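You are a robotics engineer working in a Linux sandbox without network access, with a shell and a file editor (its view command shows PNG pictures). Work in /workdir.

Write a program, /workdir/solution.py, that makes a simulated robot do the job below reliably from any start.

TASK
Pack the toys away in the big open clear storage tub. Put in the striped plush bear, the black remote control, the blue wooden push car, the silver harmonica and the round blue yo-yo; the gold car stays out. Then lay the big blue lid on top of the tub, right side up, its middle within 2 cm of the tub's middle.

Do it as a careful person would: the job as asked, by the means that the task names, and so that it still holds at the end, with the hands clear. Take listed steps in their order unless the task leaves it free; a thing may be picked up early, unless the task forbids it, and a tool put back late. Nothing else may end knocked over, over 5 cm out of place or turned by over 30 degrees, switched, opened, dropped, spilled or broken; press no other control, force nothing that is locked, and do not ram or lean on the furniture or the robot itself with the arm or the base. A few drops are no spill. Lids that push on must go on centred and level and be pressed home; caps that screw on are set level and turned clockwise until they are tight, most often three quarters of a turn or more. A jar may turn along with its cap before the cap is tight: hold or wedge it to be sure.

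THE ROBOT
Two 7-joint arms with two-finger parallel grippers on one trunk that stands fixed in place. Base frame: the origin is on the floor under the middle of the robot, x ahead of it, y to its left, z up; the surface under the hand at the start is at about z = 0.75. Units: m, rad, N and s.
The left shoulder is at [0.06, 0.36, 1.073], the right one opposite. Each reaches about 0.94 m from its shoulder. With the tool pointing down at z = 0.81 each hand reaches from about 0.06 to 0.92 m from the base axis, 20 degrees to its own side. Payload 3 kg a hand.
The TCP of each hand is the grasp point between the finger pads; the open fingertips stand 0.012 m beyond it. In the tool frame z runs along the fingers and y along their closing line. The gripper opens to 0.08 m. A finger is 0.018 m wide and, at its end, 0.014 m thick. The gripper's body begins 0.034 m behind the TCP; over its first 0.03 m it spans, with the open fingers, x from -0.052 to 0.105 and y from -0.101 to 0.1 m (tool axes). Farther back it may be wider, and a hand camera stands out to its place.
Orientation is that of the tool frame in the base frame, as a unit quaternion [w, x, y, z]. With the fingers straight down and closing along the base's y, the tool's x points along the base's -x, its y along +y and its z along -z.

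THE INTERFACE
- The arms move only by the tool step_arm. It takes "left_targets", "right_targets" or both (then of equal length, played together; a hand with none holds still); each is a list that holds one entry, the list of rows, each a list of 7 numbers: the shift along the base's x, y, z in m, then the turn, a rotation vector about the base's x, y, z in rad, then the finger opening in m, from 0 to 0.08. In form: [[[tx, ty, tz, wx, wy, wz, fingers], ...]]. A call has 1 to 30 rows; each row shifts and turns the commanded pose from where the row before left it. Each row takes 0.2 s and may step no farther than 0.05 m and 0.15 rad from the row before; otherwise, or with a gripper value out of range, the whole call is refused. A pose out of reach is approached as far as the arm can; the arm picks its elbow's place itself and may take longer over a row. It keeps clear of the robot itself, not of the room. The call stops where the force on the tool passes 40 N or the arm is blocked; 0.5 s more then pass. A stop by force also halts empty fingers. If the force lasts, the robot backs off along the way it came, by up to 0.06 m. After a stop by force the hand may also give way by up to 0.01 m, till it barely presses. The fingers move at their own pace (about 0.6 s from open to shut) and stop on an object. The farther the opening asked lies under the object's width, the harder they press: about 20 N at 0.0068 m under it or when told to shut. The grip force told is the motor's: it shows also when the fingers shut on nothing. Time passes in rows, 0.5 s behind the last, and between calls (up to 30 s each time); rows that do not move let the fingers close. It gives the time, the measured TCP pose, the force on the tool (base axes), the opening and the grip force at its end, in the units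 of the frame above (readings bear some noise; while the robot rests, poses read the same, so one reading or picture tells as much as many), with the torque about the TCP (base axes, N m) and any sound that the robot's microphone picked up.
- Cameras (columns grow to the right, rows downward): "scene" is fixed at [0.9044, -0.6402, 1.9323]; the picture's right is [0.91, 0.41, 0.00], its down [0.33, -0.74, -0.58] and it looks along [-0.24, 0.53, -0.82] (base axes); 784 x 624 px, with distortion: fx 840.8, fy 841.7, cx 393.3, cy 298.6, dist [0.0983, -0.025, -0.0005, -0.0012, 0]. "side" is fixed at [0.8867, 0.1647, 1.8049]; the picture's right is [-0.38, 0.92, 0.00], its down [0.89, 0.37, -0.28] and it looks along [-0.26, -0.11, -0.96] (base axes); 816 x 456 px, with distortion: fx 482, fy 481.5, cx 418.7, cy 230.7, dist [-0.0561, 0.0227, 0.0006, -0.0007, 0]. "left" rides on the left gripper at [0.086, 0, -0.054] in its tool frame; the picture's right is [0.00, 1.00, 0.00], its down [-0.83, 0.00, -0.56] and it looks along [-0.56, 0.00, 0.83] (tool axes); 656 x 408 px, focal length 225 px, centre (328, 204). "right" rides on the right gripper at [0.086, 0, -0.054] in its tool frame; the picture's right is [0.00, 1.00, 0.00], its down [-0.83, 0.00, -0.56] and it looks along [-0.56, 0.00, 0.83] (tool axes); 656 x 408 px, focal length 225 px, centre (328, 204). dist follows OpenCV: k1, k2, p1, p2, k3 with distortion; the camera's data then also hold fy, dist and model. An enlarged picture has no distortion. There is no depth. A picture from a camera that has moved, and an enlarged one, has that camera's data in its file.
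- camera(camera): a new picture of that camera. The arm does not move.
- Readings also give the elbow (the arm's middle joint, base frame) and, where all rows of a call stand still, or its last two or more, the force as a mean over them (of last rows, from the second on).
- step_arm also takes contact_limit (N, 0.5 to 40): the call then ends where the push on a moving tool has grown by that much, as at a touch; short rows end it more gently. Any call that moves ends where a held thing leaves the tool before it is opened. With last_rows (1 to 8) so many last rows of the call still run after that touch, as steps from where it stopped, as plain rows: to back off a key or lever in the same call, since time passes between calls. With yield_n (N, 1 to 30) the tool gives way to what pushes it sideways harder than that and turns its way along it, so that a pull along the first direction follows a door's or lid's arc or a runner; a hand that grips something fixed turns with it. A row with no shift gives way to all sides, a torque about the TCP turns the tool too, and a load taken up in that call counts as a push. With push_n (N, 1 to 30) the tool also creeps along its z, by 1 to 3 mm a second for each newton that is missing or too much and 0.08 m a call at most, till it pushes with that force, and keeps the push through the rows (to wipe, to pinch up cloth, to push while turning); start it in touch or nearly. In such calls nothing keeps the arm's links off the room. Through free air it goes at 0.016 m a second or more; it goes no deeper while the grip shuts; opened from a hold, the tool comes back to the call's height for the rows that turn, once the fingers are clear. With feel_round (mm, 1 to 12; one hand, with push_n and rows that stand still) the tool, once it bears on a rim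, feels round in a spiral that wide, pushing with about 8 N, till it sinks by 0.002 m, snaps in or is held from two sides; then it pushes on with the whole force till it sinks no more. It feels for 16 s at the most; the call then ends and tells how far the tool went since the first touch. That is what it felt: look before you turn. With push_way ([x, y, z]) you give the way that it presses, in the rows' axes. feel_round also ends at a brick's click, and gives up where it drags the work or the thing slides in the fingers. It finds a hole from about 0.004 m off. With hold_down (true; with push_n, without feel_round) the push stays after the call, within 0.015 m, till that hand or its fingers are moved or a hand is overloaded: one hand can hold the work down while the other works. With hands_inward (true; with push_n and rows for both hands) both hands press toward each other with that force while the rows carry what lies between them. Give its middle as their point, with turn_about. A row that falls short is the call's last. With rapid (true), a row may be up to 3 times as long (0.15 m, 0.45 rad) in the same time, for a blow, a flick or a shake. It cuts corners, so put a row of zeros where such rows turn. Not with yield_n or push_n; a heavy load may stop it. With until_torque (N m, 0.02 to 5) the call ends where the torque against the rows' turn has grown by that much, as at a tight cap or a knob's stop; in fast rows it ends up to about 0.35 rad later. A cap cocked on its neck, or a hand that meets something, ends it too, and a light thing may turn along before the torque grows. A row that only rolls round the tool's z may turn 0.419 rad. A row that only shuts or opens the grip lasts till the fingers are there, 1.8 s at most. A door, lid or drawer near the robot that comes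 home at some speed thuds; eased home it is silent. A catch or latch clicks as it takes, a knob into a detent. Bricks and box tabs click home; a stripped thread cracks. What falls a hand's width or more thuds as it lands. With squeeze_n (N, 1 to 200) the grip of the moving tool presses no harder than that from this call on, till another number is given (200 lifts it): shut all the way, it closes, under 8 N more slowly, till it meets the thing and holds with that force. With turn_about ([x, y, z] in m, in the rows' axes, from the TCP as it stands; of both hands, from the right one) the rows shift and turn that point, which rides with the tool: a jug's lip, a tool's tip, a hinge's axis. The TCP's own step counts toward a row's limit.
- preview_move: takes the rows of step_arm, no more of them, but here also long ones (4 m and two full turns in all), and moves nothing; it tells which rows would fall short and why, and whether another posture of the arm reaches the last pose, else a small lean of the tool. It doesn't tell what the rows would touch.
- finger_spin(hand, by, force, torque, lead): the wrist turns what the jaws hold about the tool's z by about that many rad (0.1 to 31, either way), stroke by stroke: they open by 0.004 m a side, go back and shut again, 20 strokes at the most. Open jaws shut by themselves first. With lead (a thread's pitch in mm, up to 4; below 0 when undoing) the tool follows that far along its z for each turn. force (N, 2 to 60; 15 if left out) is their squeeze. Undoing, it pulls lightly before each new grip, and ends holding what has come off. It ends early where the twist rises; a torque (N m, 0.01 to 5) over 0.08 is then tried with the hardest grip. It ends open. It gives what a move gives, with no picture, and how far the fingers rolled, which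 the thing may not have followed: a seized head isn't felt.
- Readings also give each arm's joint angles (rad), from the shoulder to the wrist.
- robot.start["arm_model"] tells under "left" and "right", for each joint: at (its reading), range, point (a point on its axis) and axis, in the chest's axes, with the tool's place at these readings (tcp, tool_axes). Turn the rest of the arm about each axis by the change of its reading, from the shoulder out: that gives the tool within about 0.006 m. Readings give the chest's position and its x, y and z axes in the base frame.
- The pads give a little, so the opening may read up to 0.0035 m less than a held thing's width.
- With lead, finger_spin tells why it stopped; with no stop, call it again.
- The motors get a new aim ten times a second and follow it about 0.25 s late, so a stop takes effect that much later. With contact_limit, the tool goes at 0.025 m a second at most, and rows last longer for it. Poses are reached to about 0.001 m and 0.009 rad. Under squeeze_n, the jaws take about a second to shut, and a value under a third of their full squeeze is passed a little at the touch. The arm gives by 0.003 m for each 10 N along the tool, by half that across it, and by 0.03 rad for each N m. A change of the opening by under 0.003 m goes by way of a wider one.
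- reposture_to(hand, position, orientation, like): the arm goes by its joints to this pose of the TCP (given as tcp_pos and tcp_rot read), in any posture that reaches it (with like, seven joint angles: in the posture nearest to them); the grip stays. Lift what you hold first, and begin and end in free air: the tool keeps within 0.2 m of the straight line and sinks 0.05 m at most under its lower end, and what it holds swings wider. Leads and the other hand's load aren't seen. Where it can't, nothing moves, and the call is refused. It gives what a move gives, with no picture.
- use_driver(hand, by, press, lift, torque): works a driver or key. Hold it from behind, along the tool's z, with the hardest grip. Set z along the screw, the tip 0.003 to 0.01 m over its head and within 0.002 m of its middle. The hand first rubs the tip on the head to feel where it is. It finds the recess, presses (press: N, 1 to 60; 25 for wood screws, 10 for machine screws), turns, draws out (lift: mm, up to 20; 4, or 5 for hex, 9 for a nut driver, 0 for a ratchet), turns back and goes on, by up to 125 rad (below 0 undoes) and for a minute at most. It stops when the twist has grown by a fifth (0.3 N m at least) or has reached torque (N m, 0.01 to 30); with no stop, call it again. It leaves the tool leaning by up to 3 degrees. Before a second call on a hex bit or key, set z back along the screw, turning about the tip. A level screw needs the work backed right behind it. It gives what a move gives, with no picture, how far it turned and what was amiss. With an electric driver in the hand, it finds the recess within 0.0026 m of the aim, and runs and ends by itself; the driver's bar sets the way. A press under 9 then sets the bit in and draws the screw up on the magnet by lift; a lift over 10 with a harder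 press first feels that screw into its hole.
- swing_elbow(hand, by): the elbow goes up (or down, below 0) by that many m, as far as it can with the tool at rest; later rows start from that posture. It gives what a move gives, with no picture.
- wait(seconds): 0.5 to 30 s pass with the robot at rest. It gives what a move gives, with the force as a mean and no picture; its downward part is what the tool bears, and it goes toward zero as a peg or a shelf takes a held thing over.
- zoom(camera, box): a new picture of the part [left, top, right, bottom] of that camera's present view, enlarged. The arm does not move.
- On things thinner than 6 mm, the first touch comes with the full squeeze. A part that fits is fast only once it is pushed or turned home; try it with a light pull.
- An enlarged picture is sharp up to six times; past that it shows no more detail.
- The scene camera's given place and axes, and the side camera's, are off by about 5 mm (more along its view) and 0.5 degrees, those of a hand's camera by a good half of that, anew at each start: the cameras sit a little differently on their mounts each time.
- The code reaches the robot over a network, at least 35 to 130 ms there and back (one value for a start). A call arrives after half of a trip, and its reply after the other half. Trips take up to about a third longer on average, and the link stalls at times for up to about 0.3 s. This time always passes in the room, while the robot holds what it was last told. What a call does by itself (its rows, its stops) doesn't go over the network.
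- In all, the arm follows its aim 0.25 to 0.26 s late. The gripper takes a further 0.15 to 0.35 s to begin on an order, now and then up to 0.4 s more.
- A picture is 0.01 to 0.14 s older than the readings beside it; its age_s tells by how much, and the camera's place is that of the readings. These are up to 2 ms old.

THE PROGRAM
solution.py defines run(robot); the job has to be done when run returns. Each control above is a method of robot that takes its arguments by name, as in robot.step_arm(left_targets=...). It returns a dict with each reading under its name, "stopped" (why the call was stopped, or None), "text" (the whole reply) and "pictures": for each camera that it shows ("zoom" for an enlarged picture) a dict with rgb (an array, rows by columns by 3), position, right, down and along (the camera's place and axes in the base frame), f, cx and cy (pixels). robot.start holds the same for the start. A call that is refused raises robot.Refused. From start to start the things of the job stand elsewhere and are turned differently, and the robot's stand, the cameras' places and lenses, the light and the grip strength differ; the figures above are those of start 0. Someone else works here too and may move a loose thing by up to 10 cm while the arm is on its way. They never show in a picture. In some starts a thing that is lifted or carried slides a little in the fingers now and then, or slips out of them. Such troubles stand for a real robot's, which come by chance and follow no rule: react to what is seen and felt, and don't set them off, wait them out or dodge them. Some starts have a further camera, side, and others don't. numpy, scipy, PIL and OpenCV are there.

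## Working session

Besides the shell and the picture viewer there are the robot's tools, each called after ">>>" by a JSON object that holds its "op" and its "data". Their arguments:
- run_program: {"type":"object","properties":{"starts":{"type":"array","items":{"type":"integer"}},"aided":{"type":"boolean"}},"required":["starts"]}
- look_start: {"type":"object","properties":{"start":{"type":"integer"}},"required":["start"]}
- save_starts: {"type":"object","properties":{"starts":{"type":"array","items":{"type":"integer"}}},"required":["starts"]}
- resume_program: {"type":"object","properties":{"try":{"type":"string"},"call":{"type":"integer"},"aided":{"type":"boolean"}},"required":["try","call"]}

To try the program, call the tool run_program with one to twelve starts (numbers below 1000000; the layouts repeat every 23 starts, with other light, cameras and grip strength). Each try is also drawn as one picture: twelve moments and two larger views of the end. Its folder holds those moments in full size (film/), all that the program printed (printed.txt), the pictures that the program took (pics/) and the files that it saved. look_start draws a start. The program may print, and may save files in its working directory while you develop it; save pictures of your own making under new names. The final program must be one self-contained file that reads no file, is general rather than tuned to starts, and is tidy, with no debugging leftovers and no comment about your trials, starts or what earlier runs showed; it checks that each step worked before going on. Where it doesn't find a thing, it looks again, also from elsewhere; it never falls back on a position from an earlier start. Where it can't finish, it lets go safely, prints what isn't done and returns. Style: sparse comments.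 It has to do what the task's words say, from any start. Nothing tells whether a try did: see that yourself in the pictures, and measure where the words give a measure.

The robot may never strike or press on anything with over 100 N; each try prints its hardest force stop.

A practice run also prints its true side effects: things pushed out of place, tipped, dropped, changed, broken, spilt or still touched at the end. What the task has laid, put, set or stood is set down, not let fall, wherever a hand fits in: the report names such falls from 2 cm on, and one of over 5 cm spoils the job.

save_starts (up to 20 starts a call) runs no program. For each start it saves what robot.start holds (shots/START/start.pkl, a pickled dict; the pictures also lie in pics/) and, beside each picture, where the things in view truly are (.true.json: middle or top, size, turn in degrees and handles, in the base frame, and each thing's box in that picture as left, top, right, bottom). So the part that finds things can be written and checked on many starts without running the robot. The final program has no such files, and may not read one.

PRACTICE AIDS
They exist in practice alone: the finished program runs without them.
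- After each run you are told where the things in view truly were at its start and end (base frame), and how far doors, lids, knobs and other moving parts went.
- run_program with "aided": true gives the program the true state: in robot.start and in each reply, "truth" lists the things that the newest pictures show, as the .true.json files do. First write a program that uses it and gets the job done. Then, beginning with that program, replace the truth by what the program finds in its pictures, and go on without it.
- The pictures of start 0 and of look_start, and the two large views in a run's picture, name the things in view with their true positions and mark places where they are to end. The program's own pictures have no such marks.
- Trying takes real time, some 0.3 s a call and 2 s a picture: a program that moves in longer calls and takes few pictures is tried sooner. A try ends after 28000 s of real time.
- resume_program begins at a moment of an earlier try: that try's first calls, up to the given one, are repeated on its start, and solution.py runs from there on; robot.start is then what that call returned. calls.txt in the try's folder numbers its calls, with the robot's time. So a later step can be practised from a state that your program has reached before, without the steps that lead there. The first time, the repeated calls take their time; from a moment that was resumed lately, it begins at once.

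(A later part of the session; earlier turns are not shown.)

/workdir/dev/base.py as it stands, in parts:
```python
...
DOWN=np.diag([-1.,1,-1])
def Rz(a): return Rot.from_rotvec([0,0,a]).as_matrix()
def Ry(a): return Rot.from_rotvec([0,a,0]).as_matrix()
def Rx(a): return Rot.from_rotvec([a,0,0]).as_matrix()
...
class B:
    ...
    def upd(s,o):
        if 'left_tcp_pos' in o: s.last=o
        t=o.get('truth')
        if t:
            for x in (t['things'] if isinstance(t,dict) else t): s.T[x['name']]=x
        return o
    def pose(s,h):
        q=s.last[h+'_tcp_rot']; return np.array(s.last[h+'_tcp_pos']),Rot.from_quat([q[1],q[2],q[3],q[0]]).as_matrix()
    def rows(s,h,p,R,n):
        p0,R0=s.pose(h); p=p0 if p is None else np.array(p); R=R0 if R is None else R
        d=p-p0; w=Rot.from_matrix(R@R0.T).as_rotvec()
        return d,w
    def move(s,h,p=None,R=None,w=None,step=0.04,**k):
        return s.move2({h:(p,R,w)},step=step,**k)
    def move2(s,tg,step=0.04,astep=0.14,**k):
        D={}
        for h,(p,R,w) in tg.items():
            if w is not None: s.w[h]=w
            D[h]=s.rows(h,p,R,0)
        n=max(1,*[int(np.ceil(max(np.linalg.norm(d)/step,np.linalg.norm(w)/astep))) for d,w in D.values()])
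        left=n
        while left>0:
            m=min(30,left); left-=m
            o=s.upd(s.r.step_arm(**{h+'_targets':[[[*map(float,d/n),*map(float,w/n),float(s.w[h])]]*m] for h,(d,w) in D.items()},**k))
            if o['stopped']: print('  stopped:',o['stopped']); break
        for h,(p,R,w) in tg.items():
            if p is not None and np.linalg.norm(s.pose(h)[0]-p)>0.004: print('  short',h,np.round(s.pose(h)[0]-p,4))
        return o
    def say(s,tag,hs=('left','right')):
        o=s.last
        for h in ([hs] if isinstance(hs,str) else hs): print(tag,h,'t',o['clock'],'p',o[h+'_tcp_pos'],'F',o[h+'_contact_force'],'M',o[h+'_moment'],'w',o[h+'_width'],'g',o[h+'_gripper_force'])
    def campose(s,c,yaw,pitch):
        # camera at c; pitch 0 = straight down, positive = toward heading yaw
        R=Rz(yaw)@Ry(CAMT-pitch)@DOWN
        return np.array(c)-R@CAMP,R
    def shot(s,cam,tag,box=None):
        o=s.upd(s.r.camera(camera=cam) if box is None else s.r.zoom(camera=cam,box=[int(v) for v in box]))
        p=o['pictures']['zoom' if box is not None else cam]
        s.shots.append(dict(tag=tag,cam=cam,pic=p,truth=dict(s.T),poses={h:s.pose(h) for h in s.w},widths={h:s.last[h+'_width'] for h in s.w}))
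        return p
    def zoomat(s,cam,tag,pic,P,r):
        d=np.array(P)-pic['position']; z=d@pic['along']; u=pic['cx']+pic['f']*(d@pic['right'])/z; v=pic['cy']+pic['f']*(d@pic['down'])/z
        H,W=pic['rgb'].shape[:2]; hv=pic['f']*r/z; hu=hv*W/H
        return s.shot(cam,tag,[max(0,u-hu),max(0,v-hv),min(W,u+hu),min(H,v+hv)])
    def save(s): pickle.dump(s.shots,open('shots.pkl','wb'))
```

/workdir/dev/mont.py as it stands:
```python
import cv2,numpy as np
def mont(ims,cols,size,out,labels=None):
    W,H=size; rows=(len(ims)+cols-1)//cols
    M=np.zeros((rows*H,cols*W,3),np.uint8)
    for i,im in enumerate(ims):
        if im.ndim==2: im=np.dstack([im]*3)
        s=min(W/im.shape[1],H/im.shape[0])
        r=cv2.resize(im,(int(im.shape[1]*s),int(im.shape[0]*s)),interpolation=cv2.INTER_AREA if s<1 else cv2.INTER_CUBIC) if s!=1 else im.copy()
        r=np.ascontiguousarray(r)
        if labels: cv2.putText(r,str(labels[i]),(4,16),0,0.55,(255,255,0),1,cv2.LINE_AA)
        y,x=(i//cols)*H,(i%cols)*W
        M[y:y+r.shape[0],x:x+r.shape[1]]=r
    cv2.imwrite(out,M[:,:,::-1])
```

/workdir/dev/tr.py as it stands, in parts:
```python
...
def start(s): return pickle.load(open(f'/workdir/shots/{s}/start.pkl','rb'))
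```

```bash
cd /workdir; cat > dev/e2.py <<'E'
def run(robot):
    b=B(robot); T=b.T
    h='left'
    for tilt in (0,15,30,40,50,60):
        a=np.radians(-20)
        R=Rz(a)@Ry(-np.radians(tilt))@DOWN
        for r in (0.86,0.93):
            p=np.array([0.06+r*np.cos(a),0.36+r*np.sin(a),0.775])
            d,w=b.rows(h,p,R,1)
            print(tilt,r,robot.preview_move(left_targets=[[[*d,*w,0.08]]])['text'][:230])
    R=Rz(a)@Ry(-np.radians(50))@DOWN
    for r in (0.85,0.89,0.90,0.91,0.92,0.93):
        p=np.array([0.06+r*np.cos(a),0.36+r*np.sin(a),0.87])
        o=b.move(h,p,R); print(r,np.linalg.norm(b.pose(h)[0]-[0.06,0.36,1.073]),o['left_joint angles'],o['clock'],o['stopped'])
    print(o['text'][:300])
    b.move(h,[0.5,0.3,1.05],DOWN)
    # lid by one hand
    c=np.array(T['blue tub lid']['centre']); h='right'
    g=c+[0,-0.1165,0]
    b.move(h,[c[0],c[1],0.79],DOWN,w=0.0)
    b.move(h,[c[0],c[1],0.75],DOWN,contact_limit=2,step=0.002); b.say('lid panel',h)
    b.move(h,[c[0],c[1],0.79]); b.move(h,[g[0],g[1],0.79],Rz(np.pi/2)@DOWN)
    b.move(h,[g[0],g[1],0.75],contact_limit=2,step=0.002); b.say('lid bead',h)
    b.move(h,[g[0],g[1],0.79]); b.move(h,[g[0],g[1]-0.04,0.79],DOWN)
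    o=b.move(h,[g[0],g[1]-0.04,0.75],contact_limit=2,step=0.002); b.say('table',h)
    print(o['text'][:300])
    b.move(h,[g[0],g[1],0.80],w=0.035)
    b.move(h,[g[0],g[1],0.75],contact_limit=2,step=0.002); b.say('astride',h)
    b.move(h,b.pose(h)[0]+[0,0,0.001])
    b.move(h,w=0.0); b.say('shut',h)
    for z in (0.01,0.02,0.03,0.05):
        b.move(h,b.pose(h)[0]+[0,0,z],step=0.01); b.say('lift',h); b.shot('scene','lift'); print(T['blue tub lid'])
    b.upd(robot.wait(seconds=5)); b.say('wait',h);b.shot('scene','lift'); print(T['blue tub lid'])
    b.move(h,[g[0],g[1],0.77],step=0.01); b.move(h,w=0.035); b.move(h,[g[0],g[1],0.9])
    b.save()
E
cat dev/base.py dev/e2.py > solution.py
```

```text
(no output)
```

>>> {"op": "run_program", "data": {"starts": [16], "aided": true}}

```text
start 16: the program ran to its end; ended at 56 s after 44 calls; force stops 0; side effects: none; picture: runs/004_start16/film.png
truly, at the start (base frame, m): striped plush bear middle [0.587, -0.162, 0.78]; clear storage tub middle [0.556, 0.192, 0.804], turned 172.0 degrees; blue wooden push car middle [0.773, 0.149, 0.785], turned 87.0 degrees; black remote control middle [0.756, -0.26, 0.765], turned -6.0 degrees; yo-yo middle [0.896, 0.031, 0.768], turned 78.0 degrees; harmonica middle [0.768, -0.097, 0.76], turned 129.0 degrees; blue tub lid middle [0.37, -0.23, 0.757], turned -90.0 degrees; battery middle [0.56, 0.385, 0.761], turned 3.0 degrees; battery middle [0.56, 0.42, 0.761], turned 0.0 degrees; white battery tray middle [0.56, 0.42, 0.757], turned -90.0 degrees; battery middle [0.56, 0.455, 0.761], turned -3.0 degrees; orange forward key middle [0.722, -0.272, 0.767], slid to -0.0 (shut 0.0, open 0.002); black reverse key middle [0.753, -0.274, 0.766], slid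 to -0.0 (shut 0.0, open 0.002); front push car wheels middle [0.775, 0.187, 0.766], turned to 0.0 degrees (shut 0.0, open 360.0); kitchen scale tare button middle [0.729, 0.42, 0.769], slid to -0.0 (shut 0.0, open 0.002); left car door middle [0.72, -0.437, 0.779], turned to 0.0 degrees (shut 0.0, open 60.0)
truly, at the end (base frame, m): striped plush bear middle [0.587, -0.162, 0.78]; clear storage tub middle [0.556, 0.192, 0.804], turned 172.0 degrees; blue wooden push car middle [0.773, 0.149, 0.785], turned 87.0 degrees; black remote control middle [0.756, -0.26, 0.765], turned -6.0 degrees; yo-yo middle [0.896, 0.031, 0.768], turned 78.0 degrees; harmonica middle [0.768, -0.097, 0.76], turned 129.0 degrees; blue tub lid middle [0.369, -0.228, 0.757], turned -90.0 degrees; battery middle [0.56, 0.385, 0.761], turned 3.0 degrees; battery middle [0.56, 0.42, 0.761], turned 0.0 degrees; white battery tray middle [0.56, 0.42, 0.757], turned -90.0 degrees; battery middle [0.56, 0.455, 0.761], turned -3.0 degrees; rear axle middle [0.663, -0.471, 0.765], turned to -0.0 degrees (shut 0.0, open 360.0); left car door middle [0.72, -0.437, 0.779], turned to 0.0 degrees (shut 0.0, open 60.0); orange forward key middle [0.722, -0.272, 0.767], slid to -0.0 (shut 0.0, open 0.002); kitchen scale tare button middle [0.729, 0.42, 0.769], slid to -0.0 (shut 0.0, open 0.002); gold toy car middle [0.715, -0.47, 0.781], turned -89.0 degrees
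truly, parts that move: orange forward key slides from 0 (shut) to 2 (open) mm: -0 at the start, -0 to -0 on the way, -0 at the end; black reverse key slides from 0 (shut) to 2 (open) mm: -0 at the start, -0 to -0 on the way, -0 at the end; front push car wheels turns from 0 (shut) to 360 (open) degrees: 0 at the start, 0 to 0 on the way, 0 at the end; kitchen scale tare button slides from 0 (shut) to 2 (open) mm: -0 at the start, -0 to -0 on the way, -0 at the end; left car door turns from 0 (shut) to 60 (open) degrees: 0 at the start, 0 to 0 on the way, 0 at the end; rear push car wheels turns from 0 (shut) to 360 (open) degrees: 0 at the start, 0 to 0 on the way, 0 at the end; clear pencil case lid turns from 0 (shut) to 110 (open) degrees: 134.7 at the start, 134.7 to 134.7 on the way, 134.7 at the end; rear axle turns from 0 (shut) to 360 (open) degrees: -0 at the start, -0 to -0 on the way, -0 at the end
the commanded pose now lies on the row's line, as far along as the tool got
  short right [0.0004 0.0014 0.0264]
lid bead right t 24.1 p [0.3704, -0.3451, 0.7764] F [-0.4, 0.0, 1.1] M [-0.05, -0.01, -0.05] w 0.0 g 31.4
  stopped: stopped in row 16 (right hand): the force on the tool changed by as much as was asked; the commanded pose now lies on the row's line, as far along as the tool got
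  short right [-0.0002  0.      0.0123]
table right t 31.5 p [0.3698, -0.3865, 0.7623] F [0.6, 1.1, -0.3] M [0.02, -0.02, 0.02] w 0.0 g 31.3
clock: 31.5
left_tcp_pos: [0.5004, 0.3022, 1.0508]
left_tcp_rot: [0.0, 0.001, 1.0, -0.001]
left_contact_force: [0.2, 0.8, -0.3]
left_moment: [0.0, -0.03, -0.02]
left_width: 0.0799
left_gripper_force: 0.0
left_joint angles: [-0.038, -0.29, 0.161, 2.438, 0.058, 0.99, 0.082]
left_elbow: [0.0487, 0.3455
  stopped: stopped in row 20 (right hand): the force on the tool changed by as much as was asked; the commanded pose now lies on the row's line, as far along as the tool got
  short right [0.0004 0.0005 0.0162]
astride right t 37.4 p [0.3704, -0.346, 0.7662] F [0.7, 0.7, 0.2] M [0.02, 0.01, -0.01] w 0.0349 g 0.1
shut right t 39.3 p [0.3705, -0.346, 0.7664] F [-0.2, 0.5, 0.9] M [-0.01, 0.01, -0.02] w 0.0157 g 40.9
lift right t 40.3 p [0.3704, -0.3466, 0.7761] F [0.0, -0.2, -0.8] M [-0.04, -0.01, -0.01] w 0.0157 g 41.0
{'name': 'blue tub lid', 'centre': [0.369, -0.228, 0.762], 'size': [0.257, 0.257, 0.014], 'yaw': -90.0, 'tilt': 2, 'foot_top_z': [0.75, 0.774]}
lift right t 41.6 p [0.3697, -0.3466, 0.7965] F [0.0, -0.4, -0.8] M [-0.12, -0.03, 0.0] w 0.0153 g 41.5
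{'name': 'blue tub lid', 'centre': [0.368, -0.228, 0.773], 'size': [0.257, 0.257, 0.014], 'yaw': -90.0, 'tilt': 7, 'foot_top_z': [0.751, 0.795]}
lift right t 43.0 p [0.3699, -0.3452, 0.8262] F [-0.5, -0.4, -0.4] M [-0.09, 0.0, -0.02] w 0.0153 g 41.3
{'name': 'blue tub lid', 'centre': [0.369, -0.226, 0.802], 'size': [0.257, 0.257, 0.014], 'yaw': -90.0, 'tilt': 7, 'foot_top_z': [0.779, 0.825]}
lift right t 44.8 p [0.3694, -0.345, 0.8765] F [-0.1, -0.3, -1.0] M [-0.09, -0.02, 0.03] w 0.0153 g 40.6
{'name': 'blue tub lid', 'centre': [0.368, -0.226, 0.852], 'size': [0.257, 0.257, 0.014], 'yaw': -90.0, 'tilt': 7, 'foot_top_z': [0.829, 0.875]}
wait right t 50.5 p [0.3693, -0.3451, 0.8763] F [0.2, 0.2, -1.2] M [-0.13, -0.01, 0.01] w 0.0153 g 40.4
{'name': 'blue tub lid', 'centre': [0.368, -0.226, 0.852], 'size': [0.257, 0.257, 0.014], 'yaw': -90.0, 'tilt': 7, 'foot_top_z': [0.829, 0.874]}
```

```bash
cd /workdir; cat $(ls -d runs/* | tail -1)/printed.txt | cut -c1-260 | head -50
```

```text
0 0.86 left hand would fall short: row 1 (row 1: the arm is stretched; short by 0.068 m and 0.052 rad; no clear posture reaches the last pose from here)
0 0.93 left hand would fall short: row 1 (row 1: the arm is stretched; short by 0.148 m and 0.087 rad; no clear posture reaches the last pose from here)
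15 0.86 left hand would fall short: row 1 (row 1: the arm is stretched; short by 0.013 m and 0.017 rad; no clear posture reaches the last pose from here)
15 0.93 left hand would fall short: row 1 (row 1: the arm is stretched; short by 0.099 m and 0.07 rad; no clear posture reaches the last pose from here)
30 0.86 every row is in reach
30 0.93 left hand would fall short: row 1 (row 1: the arm is stretched; short by 0.057 m and 0.07 rad; no clear posture reaches the last pose from here)
40 0.86 every row is in reach
40 0.93 left hand would fall short: row 1 (row 1: the arm is stretched; short by 0.041 m and 0.052 rad; no clear posture reaches the last pose from here)
50 0.86 every row is in reach
50 0.93 left hand would fall short: row 1 (row 1: the arm is stretched; short by 0.034 m and 0.052 rad; no clear posture reaches the last pose from here)
60 0.86 every row is in reach
60 0.93 left hand would fall short: row 1 (row 1: the arm is stretched; short by 0.036 m and 0.07 rad; no clear posture reaches the last pose from here)
0.85 0.8745233730438541 [0.325, 1.042, -0.017, 1.344, -0.286, -0.12, 0.274] 3.7 None
0.89 0.9117948453462544 [0.29, 1.194, 0.059, 1.056, -0.283, 0.023, 0.216] 4.7 None
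0.9 0.9236216757958855 [0.281, 1.26, 0.089, 0.927, -0.276, 0.087, 0.185] 5.4 None
0.91 0.9320314640611657 [0.279, 1.323, 0.11, 0.813, -0.267, 0.138, 0.159] 6.2 None
0.92 0.9421723515365965 [0.293, 1.454, 0.141, 0.569, -0.244, 0.251, 0.105] 7.1 None
  short left [-0.0083  0.0027  0.0011]
0.93 0.9431352660143717 [0.304, 1.524, 0.15, 0.442, -0.229, 0.305, 0.079] 7.9 None
clock: 7.9
left_tcp_pos: [0.9256, 0.0446, 0.8711]
left_tcp_rot: [0.418, 0.157, 0.892, -0.072]
left_contact_force: [-0.3, -0.6, 0.4]
left_moment: [0.0, -0.03, -0.01]
left_width: 0.0799
left_gripper_force: 0.1
left_joint angles: [0.304, 1.524, 0.15, 0.442, -0.229, 0.305, 0.079]
left_elbow: [0.358, 0.2
  stopped: stopped in row 14 (right hand): the force on the tool changed by as much as was asked; the commanded pose now lies on the row's line, as far along as the tool got
  short right [ 0.0008 -0.0017  0.0163]
lid panel right t 17.9 p [0.3708, -0.2317, 0.7663] F [0.2, -0.6, 0.2] M [-0.03, 0.02, 0.02] w 0.0 g 31.6
  stopped: stopped in row 9 (right hand): the force on the tool changed by as much as was asked; the commanded pose now lies on the row's line, as far along as the tool got
  short right [0.0004 0.0014 0.0264]
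lid bead right t 24.1 p [0.3704, -0.3451, 0.7764] F [-0.4, 0.0, 1.1] M [-0.05, -0.01, -0.05] w 0.0 g 31.4
  stopped: stopped in row 16 (right hand): the force on the tool changed by as much as was asked; the commanded pose now lies on the row's line, as far along as the tool got
  short right [-0.0002  0.      0.0123]
table right t 31.5 p [0.3698, -0.3865, 0.7623] F [0.6, 1.1, -0.3] M [0.02, -0.02, 0.02] w 0.0 g 31.3
clock: 31.5
left_tcp_pos: [0.5004, 0.3022, 1.0508]
left_tcp_rot: [0.0, 0.001, 1.0, -0.001]
left_contact_force: [0.2, 0.8, -0.3]
left_moment: [0.0, -0.03, -0.02]
left_width: 0.0799
left_gripper_force: 0.0
left_joint angles: [-0.038, -0.29, 0.161, 2.438, 0.058, 0.99, 0.082]
left_elbow: [0.0487, 0.3455
  stopped: stopped in row 20 (right hand): the force on the tool changed by as much as was asked; the commanded pose now lies on the row's line, as far along as the tool got
  short right [0.0004 0.0005 0.0162]
astride right t 37.4 p [0.3704, -0.346, 0.7662] F [0.7, 0.7, 0.2] M [0.02, 0.01, -0.01] w 0.0349 g 0.1
shut right t 39.3 p [0.3705, -0.346, 0.7664] F [-0.2, 0.5, 0.9] M [-0.01, 0.01, -0.02] w 0.0157 g 40.9
```

```bash
cd /workdir
cat > dev/e3.py <<'E'
def run(robot):
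    b=B(robot); T=b.T
    def tr(*ns):
        b.shot('side','x')
        for n in ns: print('   ',{k:v for k,v in T[n].items() if k not in('box','size')})
    h='left'; c=np.array(T['yo-yo']['centre']); a=np.arctan2(c[1]-0.36,c[0]-0.06); u=np.array([np.cos(a),np.sin(a),0])
    R=Rz(a)@Ry(-np.radians(16))@Rz(-np.pi/2)@DOWN
    tip=np.array([0,0.042,0.012]); print(R@tip)
    p=np.array([c[0],c[1],0.786])-0.008*u-R@tip
    b.move(h,p+[0,0,0.15],R); b.move(h,p+[0,0,0.01],R)
    o=b.move(h,p-[0,0,0.008],R,contact_limit=2,step=0.002); b.say('touch',h); print(o['left_joint angles']); tr('yo-yo')
    o=b.move(h,b.pose(h)[0]-0.08*u,push_n=3,push_way=[0,0,-1],step=0.005); b.say('drag',h); print(o['text'][:200]); b.shot('left','x'); tr('yo-yo')
    b.move(h,b.pose(h)[0]+[0,0,0.2]); b.move(h,[0.4,0.55,1.05],DOWN);  tr('yo-yo')
    # bear
    h='right'; t=T['striped plush bear']; c=np.array(t['centre']); C=np.array(t['corners'])
    ant=C[np.argmax(np.linalg.norm(C[:,:2]-c[:2],axis=1))]-c; yaw=np.arctan2(ant[1],ant[0])-np.radians(27); yaw=(yaw+np.pi/2)%np.pi-np.pi/2
    R=Rz(yaw)@DOWN
    b.move(h,[c[0],c[1],0.87],R,0.08); b.move(h,[c[0],c[1],0.785],contact_limit=4,step=0.005); b.say('at bear',h); b.shot(h,'atbear')
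    for sq in (5,10,20,200):
        b.move(h,w=0,squeeze_n=sq); b.say('sq%d'%sq,h)
    b.shot(h,'held')
    b.move(h,[c[0],c[1],0.97]); b.upd(robot.wait(seconds=1)); b.say('lift',h); b.shot(h,'held'); tr('striped plush bear')
    tb=T['clear storage tub']; tc=np.array(tb['centre']); ty=np.radians((tb['yaw']+45)%90-45)
    R=Rz(ty)@Rx(np.radians(32))@DOWN; p=tc+Rz(ty)@[0,0.055,0]
    b.move(h,[p[0],p[1],0.97],R); b.shot(h,'over'); b.move(h,[p[0],p[1],0.86],R)
    b.move(h,[p[0],p[1],0.78],R,contact_limit=2,step=0.004); b.say('in',h); b.shot(h,'in'); tr('striped plush bear','clear storage tub')
    b.move(h,w=0.08); b.say('open',h); b.move(h,[p[0],p[1],0.97],step=0.015); b.move(h,*b.campose([tc[0],tc[1],1.1],0,0));b.shot(h,'after'); tr('striped plush bear','clear storage tub')
    # floor
    b.move(h,[tc[0],tc[1],0.95],Rz(ty+np.pi/2)@DOWN,0); p=tc+Rz(ty)@[0,-0.01,0]
    b.move(h,[p[0],p[1],0.84]); b.move(h,[p[0],p[1],0.75],contact_limit=2,step=0.004); b.say('floor',h); tr('clear storage tub')
    b.move(h,[p[0],p[1],0.95])
    # lid
    c=np.array(T['blue tub lid']['centre']); g=c+[0,-0.1165,0]
    b.move(h,[g[0],g[1],0.95],DOWN,w=0.035); b.move(h,[g[0],g[1],0.785])
    b.move(h,[g[0],g[1],0.75],contact_limit=2,step=0.002); b.move(h,w=0.0); b.move(h,[g[0],g[1],0.92],step=0.015)
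    R=Rz(ty)@Rx(np.radians(7))@DOWN; p=tc+Rz(ty)@[0,-0.1175,0]
    b.move(h,[p[0],p[1],0.92],R,step=0.02); b.shot(h,'lidover'); tr('blue tub lid','clear storage tub')
    p=p+np.array(T['clear storage tub']['centre'])-T['blue tub lid']['centre']
    b.move(h,[p[0],p[1],0.89]); b.move(h,[p[0],p[1],0.85],contact_limit=2,step=0.002); b.say('lid on',h); tr('blue tub lid','clear storage tub')
    b.move(h,w=0.03); b.move(h,b.pose(h)[0]+[0,0,0.1],step=0.015); tr('blue tub lid','clear storage tub')
    b.move(h,[tc[0],tc[1],0.95],DOWN,0); b.move(h,[tc[0],tc[1],0.89]); b.move(h,[tc[0],tc[1],0.85],contact_limit=15,step=0.002); b.say('press',h)
    b.move(h,[0.4,-0.3,1.0]); tr('blue tub lid','clear storage tub')
    b.zoomat('scene','end',robot.start['pictures']['scene'],tc,0.15)
    b.save()
E
sed -i "s/print('  stopped:',o\['stopped'\])/print('  stopped:',o['stopped'][:90])/" dev/base.py
cat dev/base.py dev/e3.py > solution.py
```

```text
(no output)
```

>>> {"op": "run_program", "data": {"starts": [16], "aided": true}}

```text
start 16: the program ran to its end; ended at 92 s after 58 calls; force stops 0; side effects: none; picture: runs/005_start16/film.png
truly, at the start (base frame, m): striped plush bear middle [0.587, -0.162, 0.78]; clear storage tub middle [0.556, 0.192, 0.804], turned 172.0 degrees; blue wooden push car middle [0.773, 0.149, 0.785], turned 87.0 degrees; black remote control middle [0.756, -0.26, 0.765], turned -6.0 degrees; yo-yo middle [0.896, 0.031, 0.768], turned 78.0 degrees; harmonica middle [0.768, -0.097, 0.76], turned 129.0 degrees; blue tub lid middle [0.37, -0.23, 0.757], turned -90.0 degrees; battery middle [0.56, 0.385, 0.761], turned 3.0 degrees; battery middle [0.56, 0.42, 0.761], turned 0.0 degrees; white battery tray middle [0.56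, 0.42, 0.757], turned -90.0 degrees; battery middle [0.56, 0.455, 0.761], turned -3.0 degrees; orange forward key middle [0.722, -0.272, 0.767], slid to -0.0 (shut 0.0, open 0.002); black reverse key middle [0.753, -0.274, 0.766], slid to -0.0 (shut 0.0, open 0.002); front push car wheels middle [0.775, 0.187, 0.766], turned to 0.0 degrees (shut 0.0, open 360.0); kitchen scale tare button middle [0.729, 0.42, 0.769], slid to -0.0 (shut 0.0, open 0.002); left car door middle [0.72, -0.437, 0.779], turned to 0.0 degrees (shut 0.0, open 60.0)
truly, at the end (base frame, m): striped plush bear middle [0.557, 0.252, 0.785]; clear storage tub middle [0.545, 0.188, 0.804], turned 171.0 degrees; blue wooden push car middle [0.774, 0.162, 0.785], turned 87.0 degrees; black remote control middle [0.756, -0.26, 0.765], turned -6.0 degrees; yo-yo middle [0.9, 0.03, 0.768], turned 78.0 degrees; harmonica middle [0.768, -0.097, 0.76], turned 129.0 degrees; blue tub lid middle [0.545, 0.188, 0.857], turned -99.0 degrees; sponge middle [0.55, 0.595, 0.766]; battery middle [0.56, 0.455, 0.761], turned -3.0 degrees; battery middle [0.56, 0.42, 0.761], turned 0.0 degrees; white battery tray middle [0.56, 0.42, 0.757], turned -90.0 degrees; battery middle [0.56, 0.385, 0.761], turned 3.0 degrees; plastic cup middle [0.675, 0.62, 0.8], turned -90.0 degrees; rear axle middle [0.663, -0.471, 0.765], turned to -0.0 degrees (shut 0.0, open 360.0); orange forward key middle [0.722, -0.272, 0.767], slid to -0.0 (shut 0.0, open 0.002); left car door middle [0.72, -0.437, 0.779], turned to 0.0 degrees (shut 0.0, open 60.0)
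truly, parts that move: orange forward key slides from 0 (shut) to 2 (open) mm: -0 at the start, -0 to -0 on the way, -0 at the end; black reverse key slides from 0 (shut) to 2 (open) mm: -0 at the start, -0 to -0 on the way, -0 at the end; front push car wheels turns from 0 (shut) to 360 (open) degrees: 0 at the start, 0 to 45.9 on the way, 45.9 at the end; kitchen scale tare button slides from 0 (shut) to 2 (open) mm: -0 at the start, -0 to -0 on the way, -0 at the end; left car door turns from 0 (shut) to 60 (open) degrees: 0 at the start, 0 to 0 on the way, 0 at the end; rear push car wheels turns from 0 (shut) to 360 (open) degrees: 0 at the start, 0 to 45.8 on the way, 45.8 at the end; clear pencil case lid turns from 0 (shut) to 110 (open) degrees: 134.7 at the start, 134.7 to 134.7 on the way, 134.7 at the end; rear axle turns from 0 (shut) to 360 (open) degrees: -0 at the start, -0 to -0 on the way, -0 at the end
, 'foot_top_z': [0.75, 0.858]}
open right t 42.8 p [0.5554, 0.2505, 0.7918] F [0.7, 1.9, 7.9] M [-0.21, 0.05, 0.01] w 0.0764 g 0.0
  short right [-0.003   0.0004 -0.0037]
  short right [-0.01    0.0187 -0.0126]
    {'name': 'striped plush bear', 'centre': [0.556, 0.259, 0.785], 'corners': [[0.632, 0.277, 0.808], [0.519, 0.296, 0.785], [0.488, 0.259, 0.761], [0.593, 0.211, 0.8]], 'top_z': 0.819}
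    {'name': 'clear storage tub', 'centre': [0.545, 0.194, 0.804], 'yaw': 171.0, 'tilt': 0, 'foot_top_z': [0.75, 0.858]}
  stopped: stopped in row 21 (right hand): the force on the tool changed by as much as was asked; the
  short right [-0.0012 -0.0003  0.0162]
floor right t 56.3 p [0.5432, 0.1868, 0.7662] F [-0.3, 0.6, 0.8] M [-0.04, -0.01, 0.01] w 0.0002 g 31.1
    {'name': 'clear storage tub', 'centre': [0.545, 0.191, 0.804], 'yaw': 171.0, 'tilt': 0, 'foot_top_z': [0.75, 0.858]}
  stopped: stopped in row 11 (right hand): the force on the tool changed by as much as was asked; the
  short right [0.0012 0.0006 0.0161]
    {'name': 'blue tub lid', 'centre': [0.547, 0.202, 0.909], 'yaw': -99.0, 'tilt': 1, 'foot_top_z': [0.9, 0.918]}
    {'name': 'clear storage tub', 'centre': [0.545, 0.191, 0.804], 'yaw': 171.0, 'tilt': 0, 'foot_top_z': [0.75, 0.858]}
  stopped: stopped in row 13 (right hand): the force on the tool changed by as much as was asked; the
  short right [ 0.001  -0.0012  0.0201]
lid on right t 78.8 p [0.5266, 0.0687, 0.8701] F [-0.3, 0.3, -1.2] M [-0.13, 0.02, 0.01] w 0.0154 g 41.0
    {'name': 'blue tub lid', 'centre': [0.545, 0.188, 0.859], 'yaw': -99.0, 'tilt': 1, 'foot_top_z': [0.85, 0.868]}
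    {'name': 'clear storage tub', 'centre': [0.545, 0.188, 0.804], 'yaw': 171.0, 'tilt': 0, 'foot_top_z': [0.75, 0.858]}
    {'name': 'blue tub lid', 'centre': [0.544, 0.189, 0.857], 'yaw': -99.0, 'tilt': 0, 'foot_top_z': [0.85, 0.864]}
    {'name': 'clear storage tub', 'centre': [0.544, 0.189, 0.804], 'yaw': 171.0, 'tilt': 0, 'foot_top_z': [0.75, 0.858]}
  short right [-0.004  -0.0017 -0.0015]
  stopped: stopped in row 18 (right hand): the force on the tool changed by as much as was asked; the
  short right [0.0041 0.0001 0.0164]
press right t 88.6 p [0.5501, 0.1971, 0.8664] F [0.3, 1.0, 1.2] M [0.03, -0.03, 0.02] w 0.0001 g 30.1
    {'name': 'blue tub lid', 'centre': [0.545, 0.188, 0.857], 'yaw': -99.0, 'tilt': 0, 'foot_top_z': [0.85, 0.864]}
    {'name': 'clear storage tub', 'centre': [0.545, 0.188, 0.804], 'yaw': 171.0, 'tilt': 0, 'foot_top_z': [0.75, 0.858]}
```

```bash
cd /workdir; R=$(ls -d runs/* | tail -1); cat $R/printed.txt | cut -c1-220 | head -32; python3 - $R <<'E'
import sys,pickle; sys.path.insert(0,'dev')
from mont import *
Z=[s for s in pickle.load(open(sys.argv[1]+'/shots.pkl','rb')) if s['cam']!='side']
mont([s['pic']['rgb'] for s in Z],3,(492,306),'v/a.jpg',[s['tag'] for s in Z])
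E
```

```text
[ 4.06463579e-02 -1.59959949e-02  4.16285931e-05]
  stopped: stopped in row 6 (left hand): the force on the tool changed by as much as was asked; the c
  short left [0.0001 0.0011 0.0092]
touch left t 6.5 p [0.848, 0.051, 0.7872] F [-1.3, 0.3, -0.5] M [0.01, -0.01, -0.02] w 0.0799 g 0.0
[0.26, 1.358, 0.271, 0.698, -0.319, 0.836, -1.478]
    {'name': 'yo-yo', 'centre': [0.896, 0.031, 0.768], 'yaw': 78.0, 'tilt': 0, 'foot_top_z': [0.75, 0.786]}
  short left [-0.0009 -0.0015 -0.0104]
drag left t 10.3 p [0.7727, 0.0788, 0.7768] F [0.5, 0.4, -0.3] M [-0.02, -0.02, 0.0] w 0.0799 g 0.0
clock: 10.3
left_tcp_pos: [0.7727, 0.0788, 0.7768]
left_tcp_rot: [0.115, 0.819, 0.558, 0.076]
left_contact_force: [0.5, 0.4, -0.3]
left_moment: [-0.02, -0.02, 0.0]
left_width: 0.0799
left_gripper_forc
    {'name': 'yo-yo', 'centre': [0.9, 0.03, 0.768], 'yaw': 78.0, 'tilt': 0, 'foot_top_z': [0.75, 0.786]}
  short left [ 0.     -0.0044 -0.0027]
    {'name': 'yo-yo', 'centre': [0.9, 0.03, 0.768], 'yaw': 78.0, 'tilt': 0, 'foot_top_z': [0.75, 0.786]}
at bear right t 23.3 p [0.5889, -0.164, 0.7839] F [-0.8, 1.1, -0.2] M [-0.02, -0.02, -0.02] w 0.08 g 0.1
sq5 right t 26.1 p [0.5889, -0.1639, 0.7837] F [-0.1, -0.5, 0.4] M [-0.06, 0.02, 0.0] w 0.0544 g 3.5
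sq10 right t 27.4 p [0.5889, -0.1638, 0.784] F [-0.1, 0.4, 0.7] M [-0.03, -0.01, -0.04] w 0.0475 g 6.3
sq20 right t 28.1 p [0.589, -0.1637, 0.7838] F [0.5, -0.5, 0.1] M [0.0, 0.03, 0.02] w 0.0383 g 11.9
sq200 right t 28.9 p [0.5885, -0.1644, 0.7846] F [-0.5, -1.0, 1.2] M [0.04, 0.0, -0.01] w 0.0262 g 32.2
lift right t 32.1 p [0.5852, -0.1629, 0.9685] F [0.2, -0.5, -0.7] M [-0.01, 0.03, 0.04] w 0.0246 g 37.1
    {'name': 'striped plush bear', 'centre': [0.585, -0.162, 0.965], 'corners': [[0.596, -0.232, 0.946], [0.624, -0.119, 0.98], [0.551, -0.083, 0.966], [0.562, -0.215, 0.969]], 'top_z': 1.003}
  short right [ 0.0055  0.0015 -0.0016]
  stopped: stopped in row 21 (right hand): the force on the tool changed by as much as was asked; the
  short right [-0.0001 -0.0012  0.0078]
in right t 41.1 p [0.5545, 0.2501, 0.7878] F [0.3, 0.6, 0.3] M [0.02, -0.01, -0.01] w 0.0244 g 36.7
    {'name': 'striped plush bear', 'centre': [0.556, 0.252, 0.785], 'corners': [[0.633, 0.282, 0.808], [0.507, 0.279, 0.782], [0.488, 0.254, 0.759], [0.598, 0.21, 0.782]], 'top_z': 0.821}
    {'name': 'clear storage tub', 'centre': [0.546, 0.197, 0.804], 'yaw': 171.0, 'tilt': 0, 'foot_top_z': [0.75, 0.858]}
open right t 42.8 p [0.5554, 0.2505, 0.7918] F [0.7, 1.9, 7.9] M [-0.21, 0.05, 0.01] w 0.0764 g 0.0
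```

View /workdir/v/a.jpg

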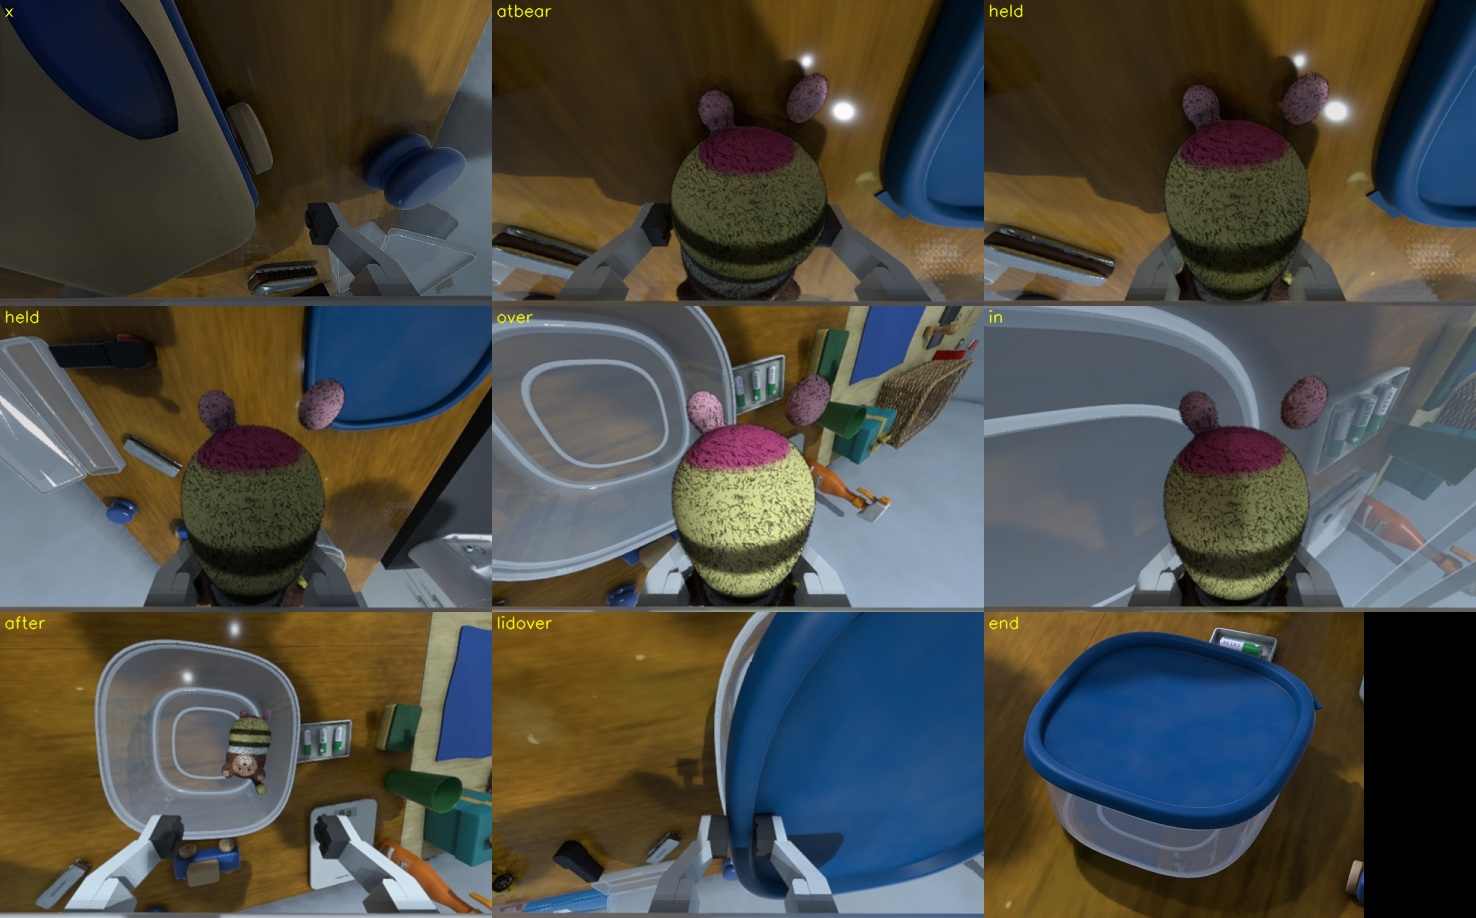

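```bash
cd /workdir
cat > dev/e4.py <<'E'
def run(robot):
    b=B(robot); T=b.T
    def tr(h,*ns):
        b.shot(h,'x')
        for n in ns: print('   ',n,T[n]['centre'],T[n].get('yaw'),T[n].get('tilt'))
    def drag(h,n,R,w,tip,d,pn):
        c=np.array(T[n]['centre']); p=np.array([c[0],c[1],T[n]['foot_top_z'][1]])-R@tip
        b.move(h,p+[0,0,0.15],R,w); b.move(h,p+[0,0,0.01],R)
        o=b.move(h,p-[0,0,0.008],R,contact_limit=2,step=0.002); b.say('touch',h); tr(h,n)
        o=b.move(h,b.pose(h)[0]+d,push_n=pn,push_way=[0,0,-1],step=0.002); b.say('drag',h); tr(h,n)
        b.move(h,b.pose(h)[0]+[0,0,0.15])
    h='left'
    for k in range(3):
        o=b.upd(robot.step_arm(left_targets=[[[0.04*(-1)**k,0,0,0,0,0.1*(-1)**k,0.08]]*5])); b.say('m',h)
        for i in range(2): b.upd(robot.wait(seconds=0.5)); b.say(' w',h)
    drag(h,'yo-yo',DOWN,0,[0,0,0.012],[-0.015,0,0],3)
    drag(h,'yo-yo',Ry(-0.5)@DOWN,0,[0.007,0,0.011],[-0.015,0,0],3)
    drag(h,'yo-yo',Ry(-0.27)@Rz(-np.pi/2)@DOWN,0.08,[0,0.04,0.012],[-0.015,0,0],3)
    drag(h,'yo-yo',Ry(-0.27)@Rz(-np.pi/2)@DOWN,0.08,[0,0.04,0.012],[0.015,0,0],8)
    b.move(h,[0.4,0.5,1.05],DOWN)
    h='right'
    drag(h,'black remote control',Rz(0.8)@DOWN,0,[0,0,0.012],[-0.011,-0.011,0],3)
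    drag(h,'harmonica',Rz(0.7)@DOWN,0,[0,0,0.012],[-0.011,-0.01,0],3)
E
sed -i "s/>0.004: print('  short'/>0.004 and not o['stopped']: print('  short'/; s/print('  stopped:',o\['stopped'\]\[:90\])/print('  stopped:',o['stopped'][:60])/" dev/base.py
cat dev/base.py dev/e4.py > solution.py
```

```text
(no output)
```

>>> {"op": "run_program", "data": {"starts": [14], "aided": true}}

```text
start 14: the program ran to its end; ended at 73 s after 52 calls; force stops 0; side effects: none; picture: runs/006_start14/film.png
truly, at the start (base frame, m): striped plush bear middle [0.609, -0.271, 0.78]; clear storage tub middle [0.49, 0.182, 0.804], turned 24.0 degrees; blue wooden push car middle [0.719, 0.067, 0.785], turned 54.0 degrees; black remote control middle [0.686, -0.078, 0.765], turned 46.0 degrees; yo-yo middle [0.825, 0.265, 0.768], turned -167.0 degrees; harmonica middle [0.569, -0.079, 0.76], turned -139.0 degrees; blue tub lid middle [0.37, -0.175, 0.757], turned -90.0 degrees; battery middle [0.56, 0.435, 0.761], turned 3.0 degrees; battery middle [0.56, 0.47, 0.761], turned 0.0 degrees; white battery tray middle [0.56, 0.47, 0.757], turned -90.0 degrees; front push car wheels middle [0.741, 0.098, 0.766], turned to 0.0 degrees (shut 0.0, open 360.0); rear push car wheels middle [0.697, 0.036, 0.766], turned to 0.0 degrees (shut 0.0, open 360.0); battery middle [0.56, 0.505, 0.761], turned -3.0 degrees; kitchen scale tare button middle [0.729, 0.47, 0.769], slid to -0.0 (shut 0.0, open 0.002); left car door middle [0.72, -0.382, 0.779], turned to 0.0 degrees (shut 0.0, open 60.0)
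truly, at the end (base frame, m): striped plush bear middle [0.609, -0.271, 0.78]; clear storage tub middle [0.49, 0.182, 0.804], turned 24.0 degrees; blue wooden push car middle [0.719, 0.067, 0.785], turned 54.0 degrees; black remote control middle [0.677, -0.087, 0.766], turned 46.0 degrees; yo-yo middle [0.819, 0.263, 0.768], turned -168.0 degrees; harmonica middle [0.558, -0.089, 0.76], turned -139.0 degrees; blue tub lid middle [0.37, -0.175, 0.757], turned -90.0 degrees; rear push car wheels middle [0.697, 0.036, 0.766], turned to 0.0 degrees (shut 0.0, open 360.0); front push car wheels middle [0.741, 0.098, 0.766], turned to 0.0 degrees (shut 0.0, open 360.0); battery middle [0.56, 0.505, 0.761], turned -3.0 degrees; battery middle [0.56, 0.47, 0.761], turned 0.0 degrees; battery middle [0.56, 0.435, 0.761], turned 3.0 degrees; white battery tray middle [0.56, 0.47, 0.757], turned -90.0 degrees; sponge middle [0.55, 0.645, 0.766]; clear pencil case middle [0.867, -0.136, 0.76], turned -90.0 degrees; left car door middle [0.72, -0.382, 0.779], turned to 0.0 degrees (shut 0.0, open 60.0)
truly, parts that move: front push car wheels turns from 0 (shut) to 360 (open) degrees: 0 at the start, 0 to 0 on the way, 0 at the end; rear push car wheels turns from 0 (shut) to 360 (open) degrees: 0 at the start, 0 to 0 on the way, 0 at the end; kitchen scale tare button slides from 0 (shut) to 2 (open) mm: -0 at the start, -0 to -0 on the way, -0 at the end; left car door turns from 0 (shut) to 60 (open) degrees: 0 at the start, 0 to 0 on the way, 0 at the end; surface spray bottle trigger turns from 0 (shut) to 20 (open) degrees: -0 at the start, -0 to -0 on the way, -0 at the end; clear pencil case lid turns from 0 (shut) to 110 (open) degrees: 134.7 at the start, 134.7 to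 134.7 on the way, 134.7 at the end; left front wheel turns from 0 (shut) to 360 (open) degrees: 0 at the start, 0 to 0 on the way, 0 at the end; black reverse key slides from 0 (shut) to 2 (open) mm: -0 at the start, -0 to -0 on the way, -0 at the end
2317, 1.0823] F [0.2, -0.1, 0.1] M [0.01, -0.02, 0.0] w 0.0798 g 0.1
 w left t 11.3 p [0.7194, 0.2317, 1.0823] F [-0.4, 0.5, 0.0] M [-0.03, 0.01, -0.03] w 0.0798 g 0.1
 w left t 12.4 p [0.7193, 0.2317, 1.0824] F [-0.3, -0.8, 0.8] M [0.01, -0.01, 0.02] w 0.0798 g 0.1
  stopped: stopped in row 8 (left hand): the force on the tool changed 
touch left t 17.7 p [0.825, 0.265, 0.7981] F [-0.5, -0.7, -0.1] M [0.0, -0.01, -0.03] w 0.0 g 32.4
    yo-yo [0.825, 0.265, 0.768] -167.0 0
drag left t 20.0 p [0.8104, 0.265, 0.7981] F [0.8, -0.9, 2.1] M [0.02, 0.0, -0.01] w 0.0 g 32.0
    yo-yo [0.812, 0.265, 0.768] -167.0 0
  stopped: stopped in row 7 (left hand): the force on the tool changed 
touch left t 27.9 p [0.8127, 0.2654, 0.8011] F [-0.3, -0.1, 0.7] M [0.01, 0.01, 0.0] w 0.0 g 32.5
    yo-yo [0.812, 0.265, 0.768] -167.0 0
drag left t 30.3 p [0.7986, 0.2665, 0.8028] F [3.0, 0.7, 4.4] M [0.01, -0.02, 0.01] w 0.0 g 32.8
    yo-yo [0.807, 0.265, 0.771] -167.0 11
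  short left [-0.0021 -0.002  -0.0041]
  stopped: stopped in row 7 (left hand): the force on the tool changed 
touch left t 38.7 p [0.7655, 0.2647, 0.7874] F [-0.1, 0.0, -0.3] M [-0.01, 0.0, -0.03] w 0.08 g 0.1
    yo-yo [0.808, 0.265, 0.768] -166.0 0
drag left t 41.0 p [0.7509, 0.2646, 0.7871] F [0.1, -0.7, 2.6] M [0.0, -0.06, 0.0] w 0.0798 g 0.0
    yo-yo [0.807, 0.264, 0.769] -169.0 3
  stopped: stopped in row 7 (left hand): the force on the tool changed 
touch left t 47.7 p [0.7655, 0.264, 0.7871] F [0.7, -0.4, -0.4] M [0.0, -0.01, 0.0] w 0.0798 g 0.1
    yo-yo [0.807, 0.264, 0.768] -169.0 0
drag left t 50.0 p [0.781, 0.2625, 0.7862] F [-2.9, 0.7, 7.7] M [0.0, -0.33, -0.02] w 0.0798 g 0.1
    yo-yo [0.819, 0.263, 0.768] -168.0 0
  short left [-0.002   0.0022 -0.0043]
  stopped: stopped in row 8 (right hand): the force on the tool changed
touch right t 60.4 p [0.6853, -0.0773, 0.7912] F [-0.7, 0.8, -0.4] M [-0.01, 0.01, -0.02] w 0.0001 g 31.7
    black remote control [0.686, -0.077, 0.765] 46.0 0
drag right t 62.8 p [0.6747, -0.088, 0.7912] F [0.4, 1.4, 1.7] M [-0.03, -0.02, 0.01] w 0.0001 g 32.1
    black remote control [0.677, -0.087, 0.765] 46.0 0
  stopped: stopped in row 6 (right hand): the force on the tool changed
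touch right t 69.0 p [0.5686, -0.0801, 0.7831] F [0.8, 0.0, 0.7] M [0.01, 0.0, 0.03] w 0.0001 g 31.7
    harmonica [0.569, -0.079, 0.76] -139.0 0
drag right t 71.3 p [0.5577, -0.0899, 0.783] F [0.3, 0.2, 2.6] M [0.0, -0.07, 0.0] w 0.0001 g 32.4
    harmonica [0.558, -0.089, 0.76] -139.0 0
```

```bash
cd /workdir; R=$(ls -d runs/* | tail -1); cat $R/printed.txt | cut -c1-120 | head -32
```

```text
m left t 1.6 p [0.7197, 0.2315, 1.0804] F [-0.6, -0.3, 0.0] M [0.04, -0.03, 0.0] w 0.0798 g 0.0
 w left t 2.8 p [0.7198, 0.2311, 1.0796] F [0.4, 0.1, 0.3] M [0.02, 0.01, -0.02] w 0.0798 g 0.0
 w left t 3.9 p [0.7198, 0.2311, 1.0796] F [0.8, -0.7, -0.5] M [-0.04, -0.01, 0.0] w 0.0798 g 0.1
m left t 5.6 p [0.5206, 0.2308, 1.0796] F [-0.4, 0.2, 0.8] M [0.02, -0.02, 0.01] w 0.0798 g 0.1
 w left t 6.7 p [0.5208, 0.2306, 1.0797] F [0.8, -0.1, 0.1] M [0.01, 0.02, 0.02] w 0.0798 g 0.0
 w left t 7.8 p [0.5208, 0.2306, 1.0797] F [0.3, 0.4, 0.0] M [0.0, -0.03, 0.0] w 0.0798 g 0.0
m left t 10.2 p [0.7194, 0.2317, 1.0823] F [0.2, -0.1, 0.1] M [0.01, -0.02, 0.0] w 0.0798 g 0.1
 w left t 11.3 p [0.7194, 0.2317, 1.0823] F [-0.4, 0.5, 0.0] M [-0.03, 0.01, -0.03] w 0.0798 g 0.1
 w left t 12.4 p [0.7193, 0.2317, 1.0824] F [-0.3, -0.8, 0.8] M [0.01, -0.01, 0.02] w 0.0798 g 0.1
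  stopped: stopped in row 8 (left hand): the force on the tool changed 
touch left t 17.7 p [0.825, 0.265, 0.7981] F [-0.5, -0.7, -0.1] M [0.0, -0.01, -0.03] w 0.0 g 32.4
    yo-yo [0.825, 0.265, 0.768] -167.0 0
drag left t 20.0 p [0.8104, 0.265, 0.7981] F [0.8, -0.9, 2.1] M [0.02, 0.0, -0.01] w 0.0 g 32.0
    yo-yo [0.812, 0.265, 0.768] -167.0 0
  stopped: stopped in row 7 (left hand): the force on the tool changed 
touch left t 27.9 p [0.8127, 0.2654, 0.8011] F [-0.3, -0.1, 0.7] M [0.01, 0.01, 0.0] w 0.0 g 32.5
    yo-yo [0.812, 0.265, 0.768] -167.0 0
drag left t 30.3 p [0.7986, 0.2665, 0.8028] F [3.0, 0.7, 4.4] M [0.01, -0.02, 0.01] w 0.0 g 32.8
    yo-yo [0.807, 0.265, 0.771] -167.0 11
  short left [-0.0021 -0.002  -0.0041]
  stopped: stopped in row 7 (left hand): the force on the tool changed 
touch left t 38.7 p [0.7655, 0.2647, 0.7874] F [-0.1, 0.0, -0.3] M [-0.01, 0.0, -0.03] w 0.08 g 0.1
    yo-yo [0.808, 0.265, 0.768] -166.0 0
drag left t 41.0 p [0.7509, 0.2646, 0.7871] F [0.1, -0.7, 2.6] M [0.0, -0.06, 0.0] w 0.0798 g 0.0
    yo-yo [0.807, 0.264, 0.769] -169.0 3
  stopped: stopped in row 7 (left hand): the force on the tool changed 
touch left t 47.7 p [0.7655, 0.264, 0.7871] F [0.7, -0.4, -0.4] M [0.0, -0.01, 0.0] w 0.0798 g 0.1
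    yo-yo [0.807, 0.264, 0.768] -169.0 0
drag left t 50.0 p [0.781, 0.2625, 0.7862] F [-2.9, 0.7, 7.7] M [0.0, -0.33, -0.02] w 0.0798 g 0.1
    yo-yo [0.819, 0.263, 0.768] -168.0 0
  short left [-0.002   0.0022 -0.0043]
  stopped: stopped in row 8 (right hand): the force on the tool changed
```

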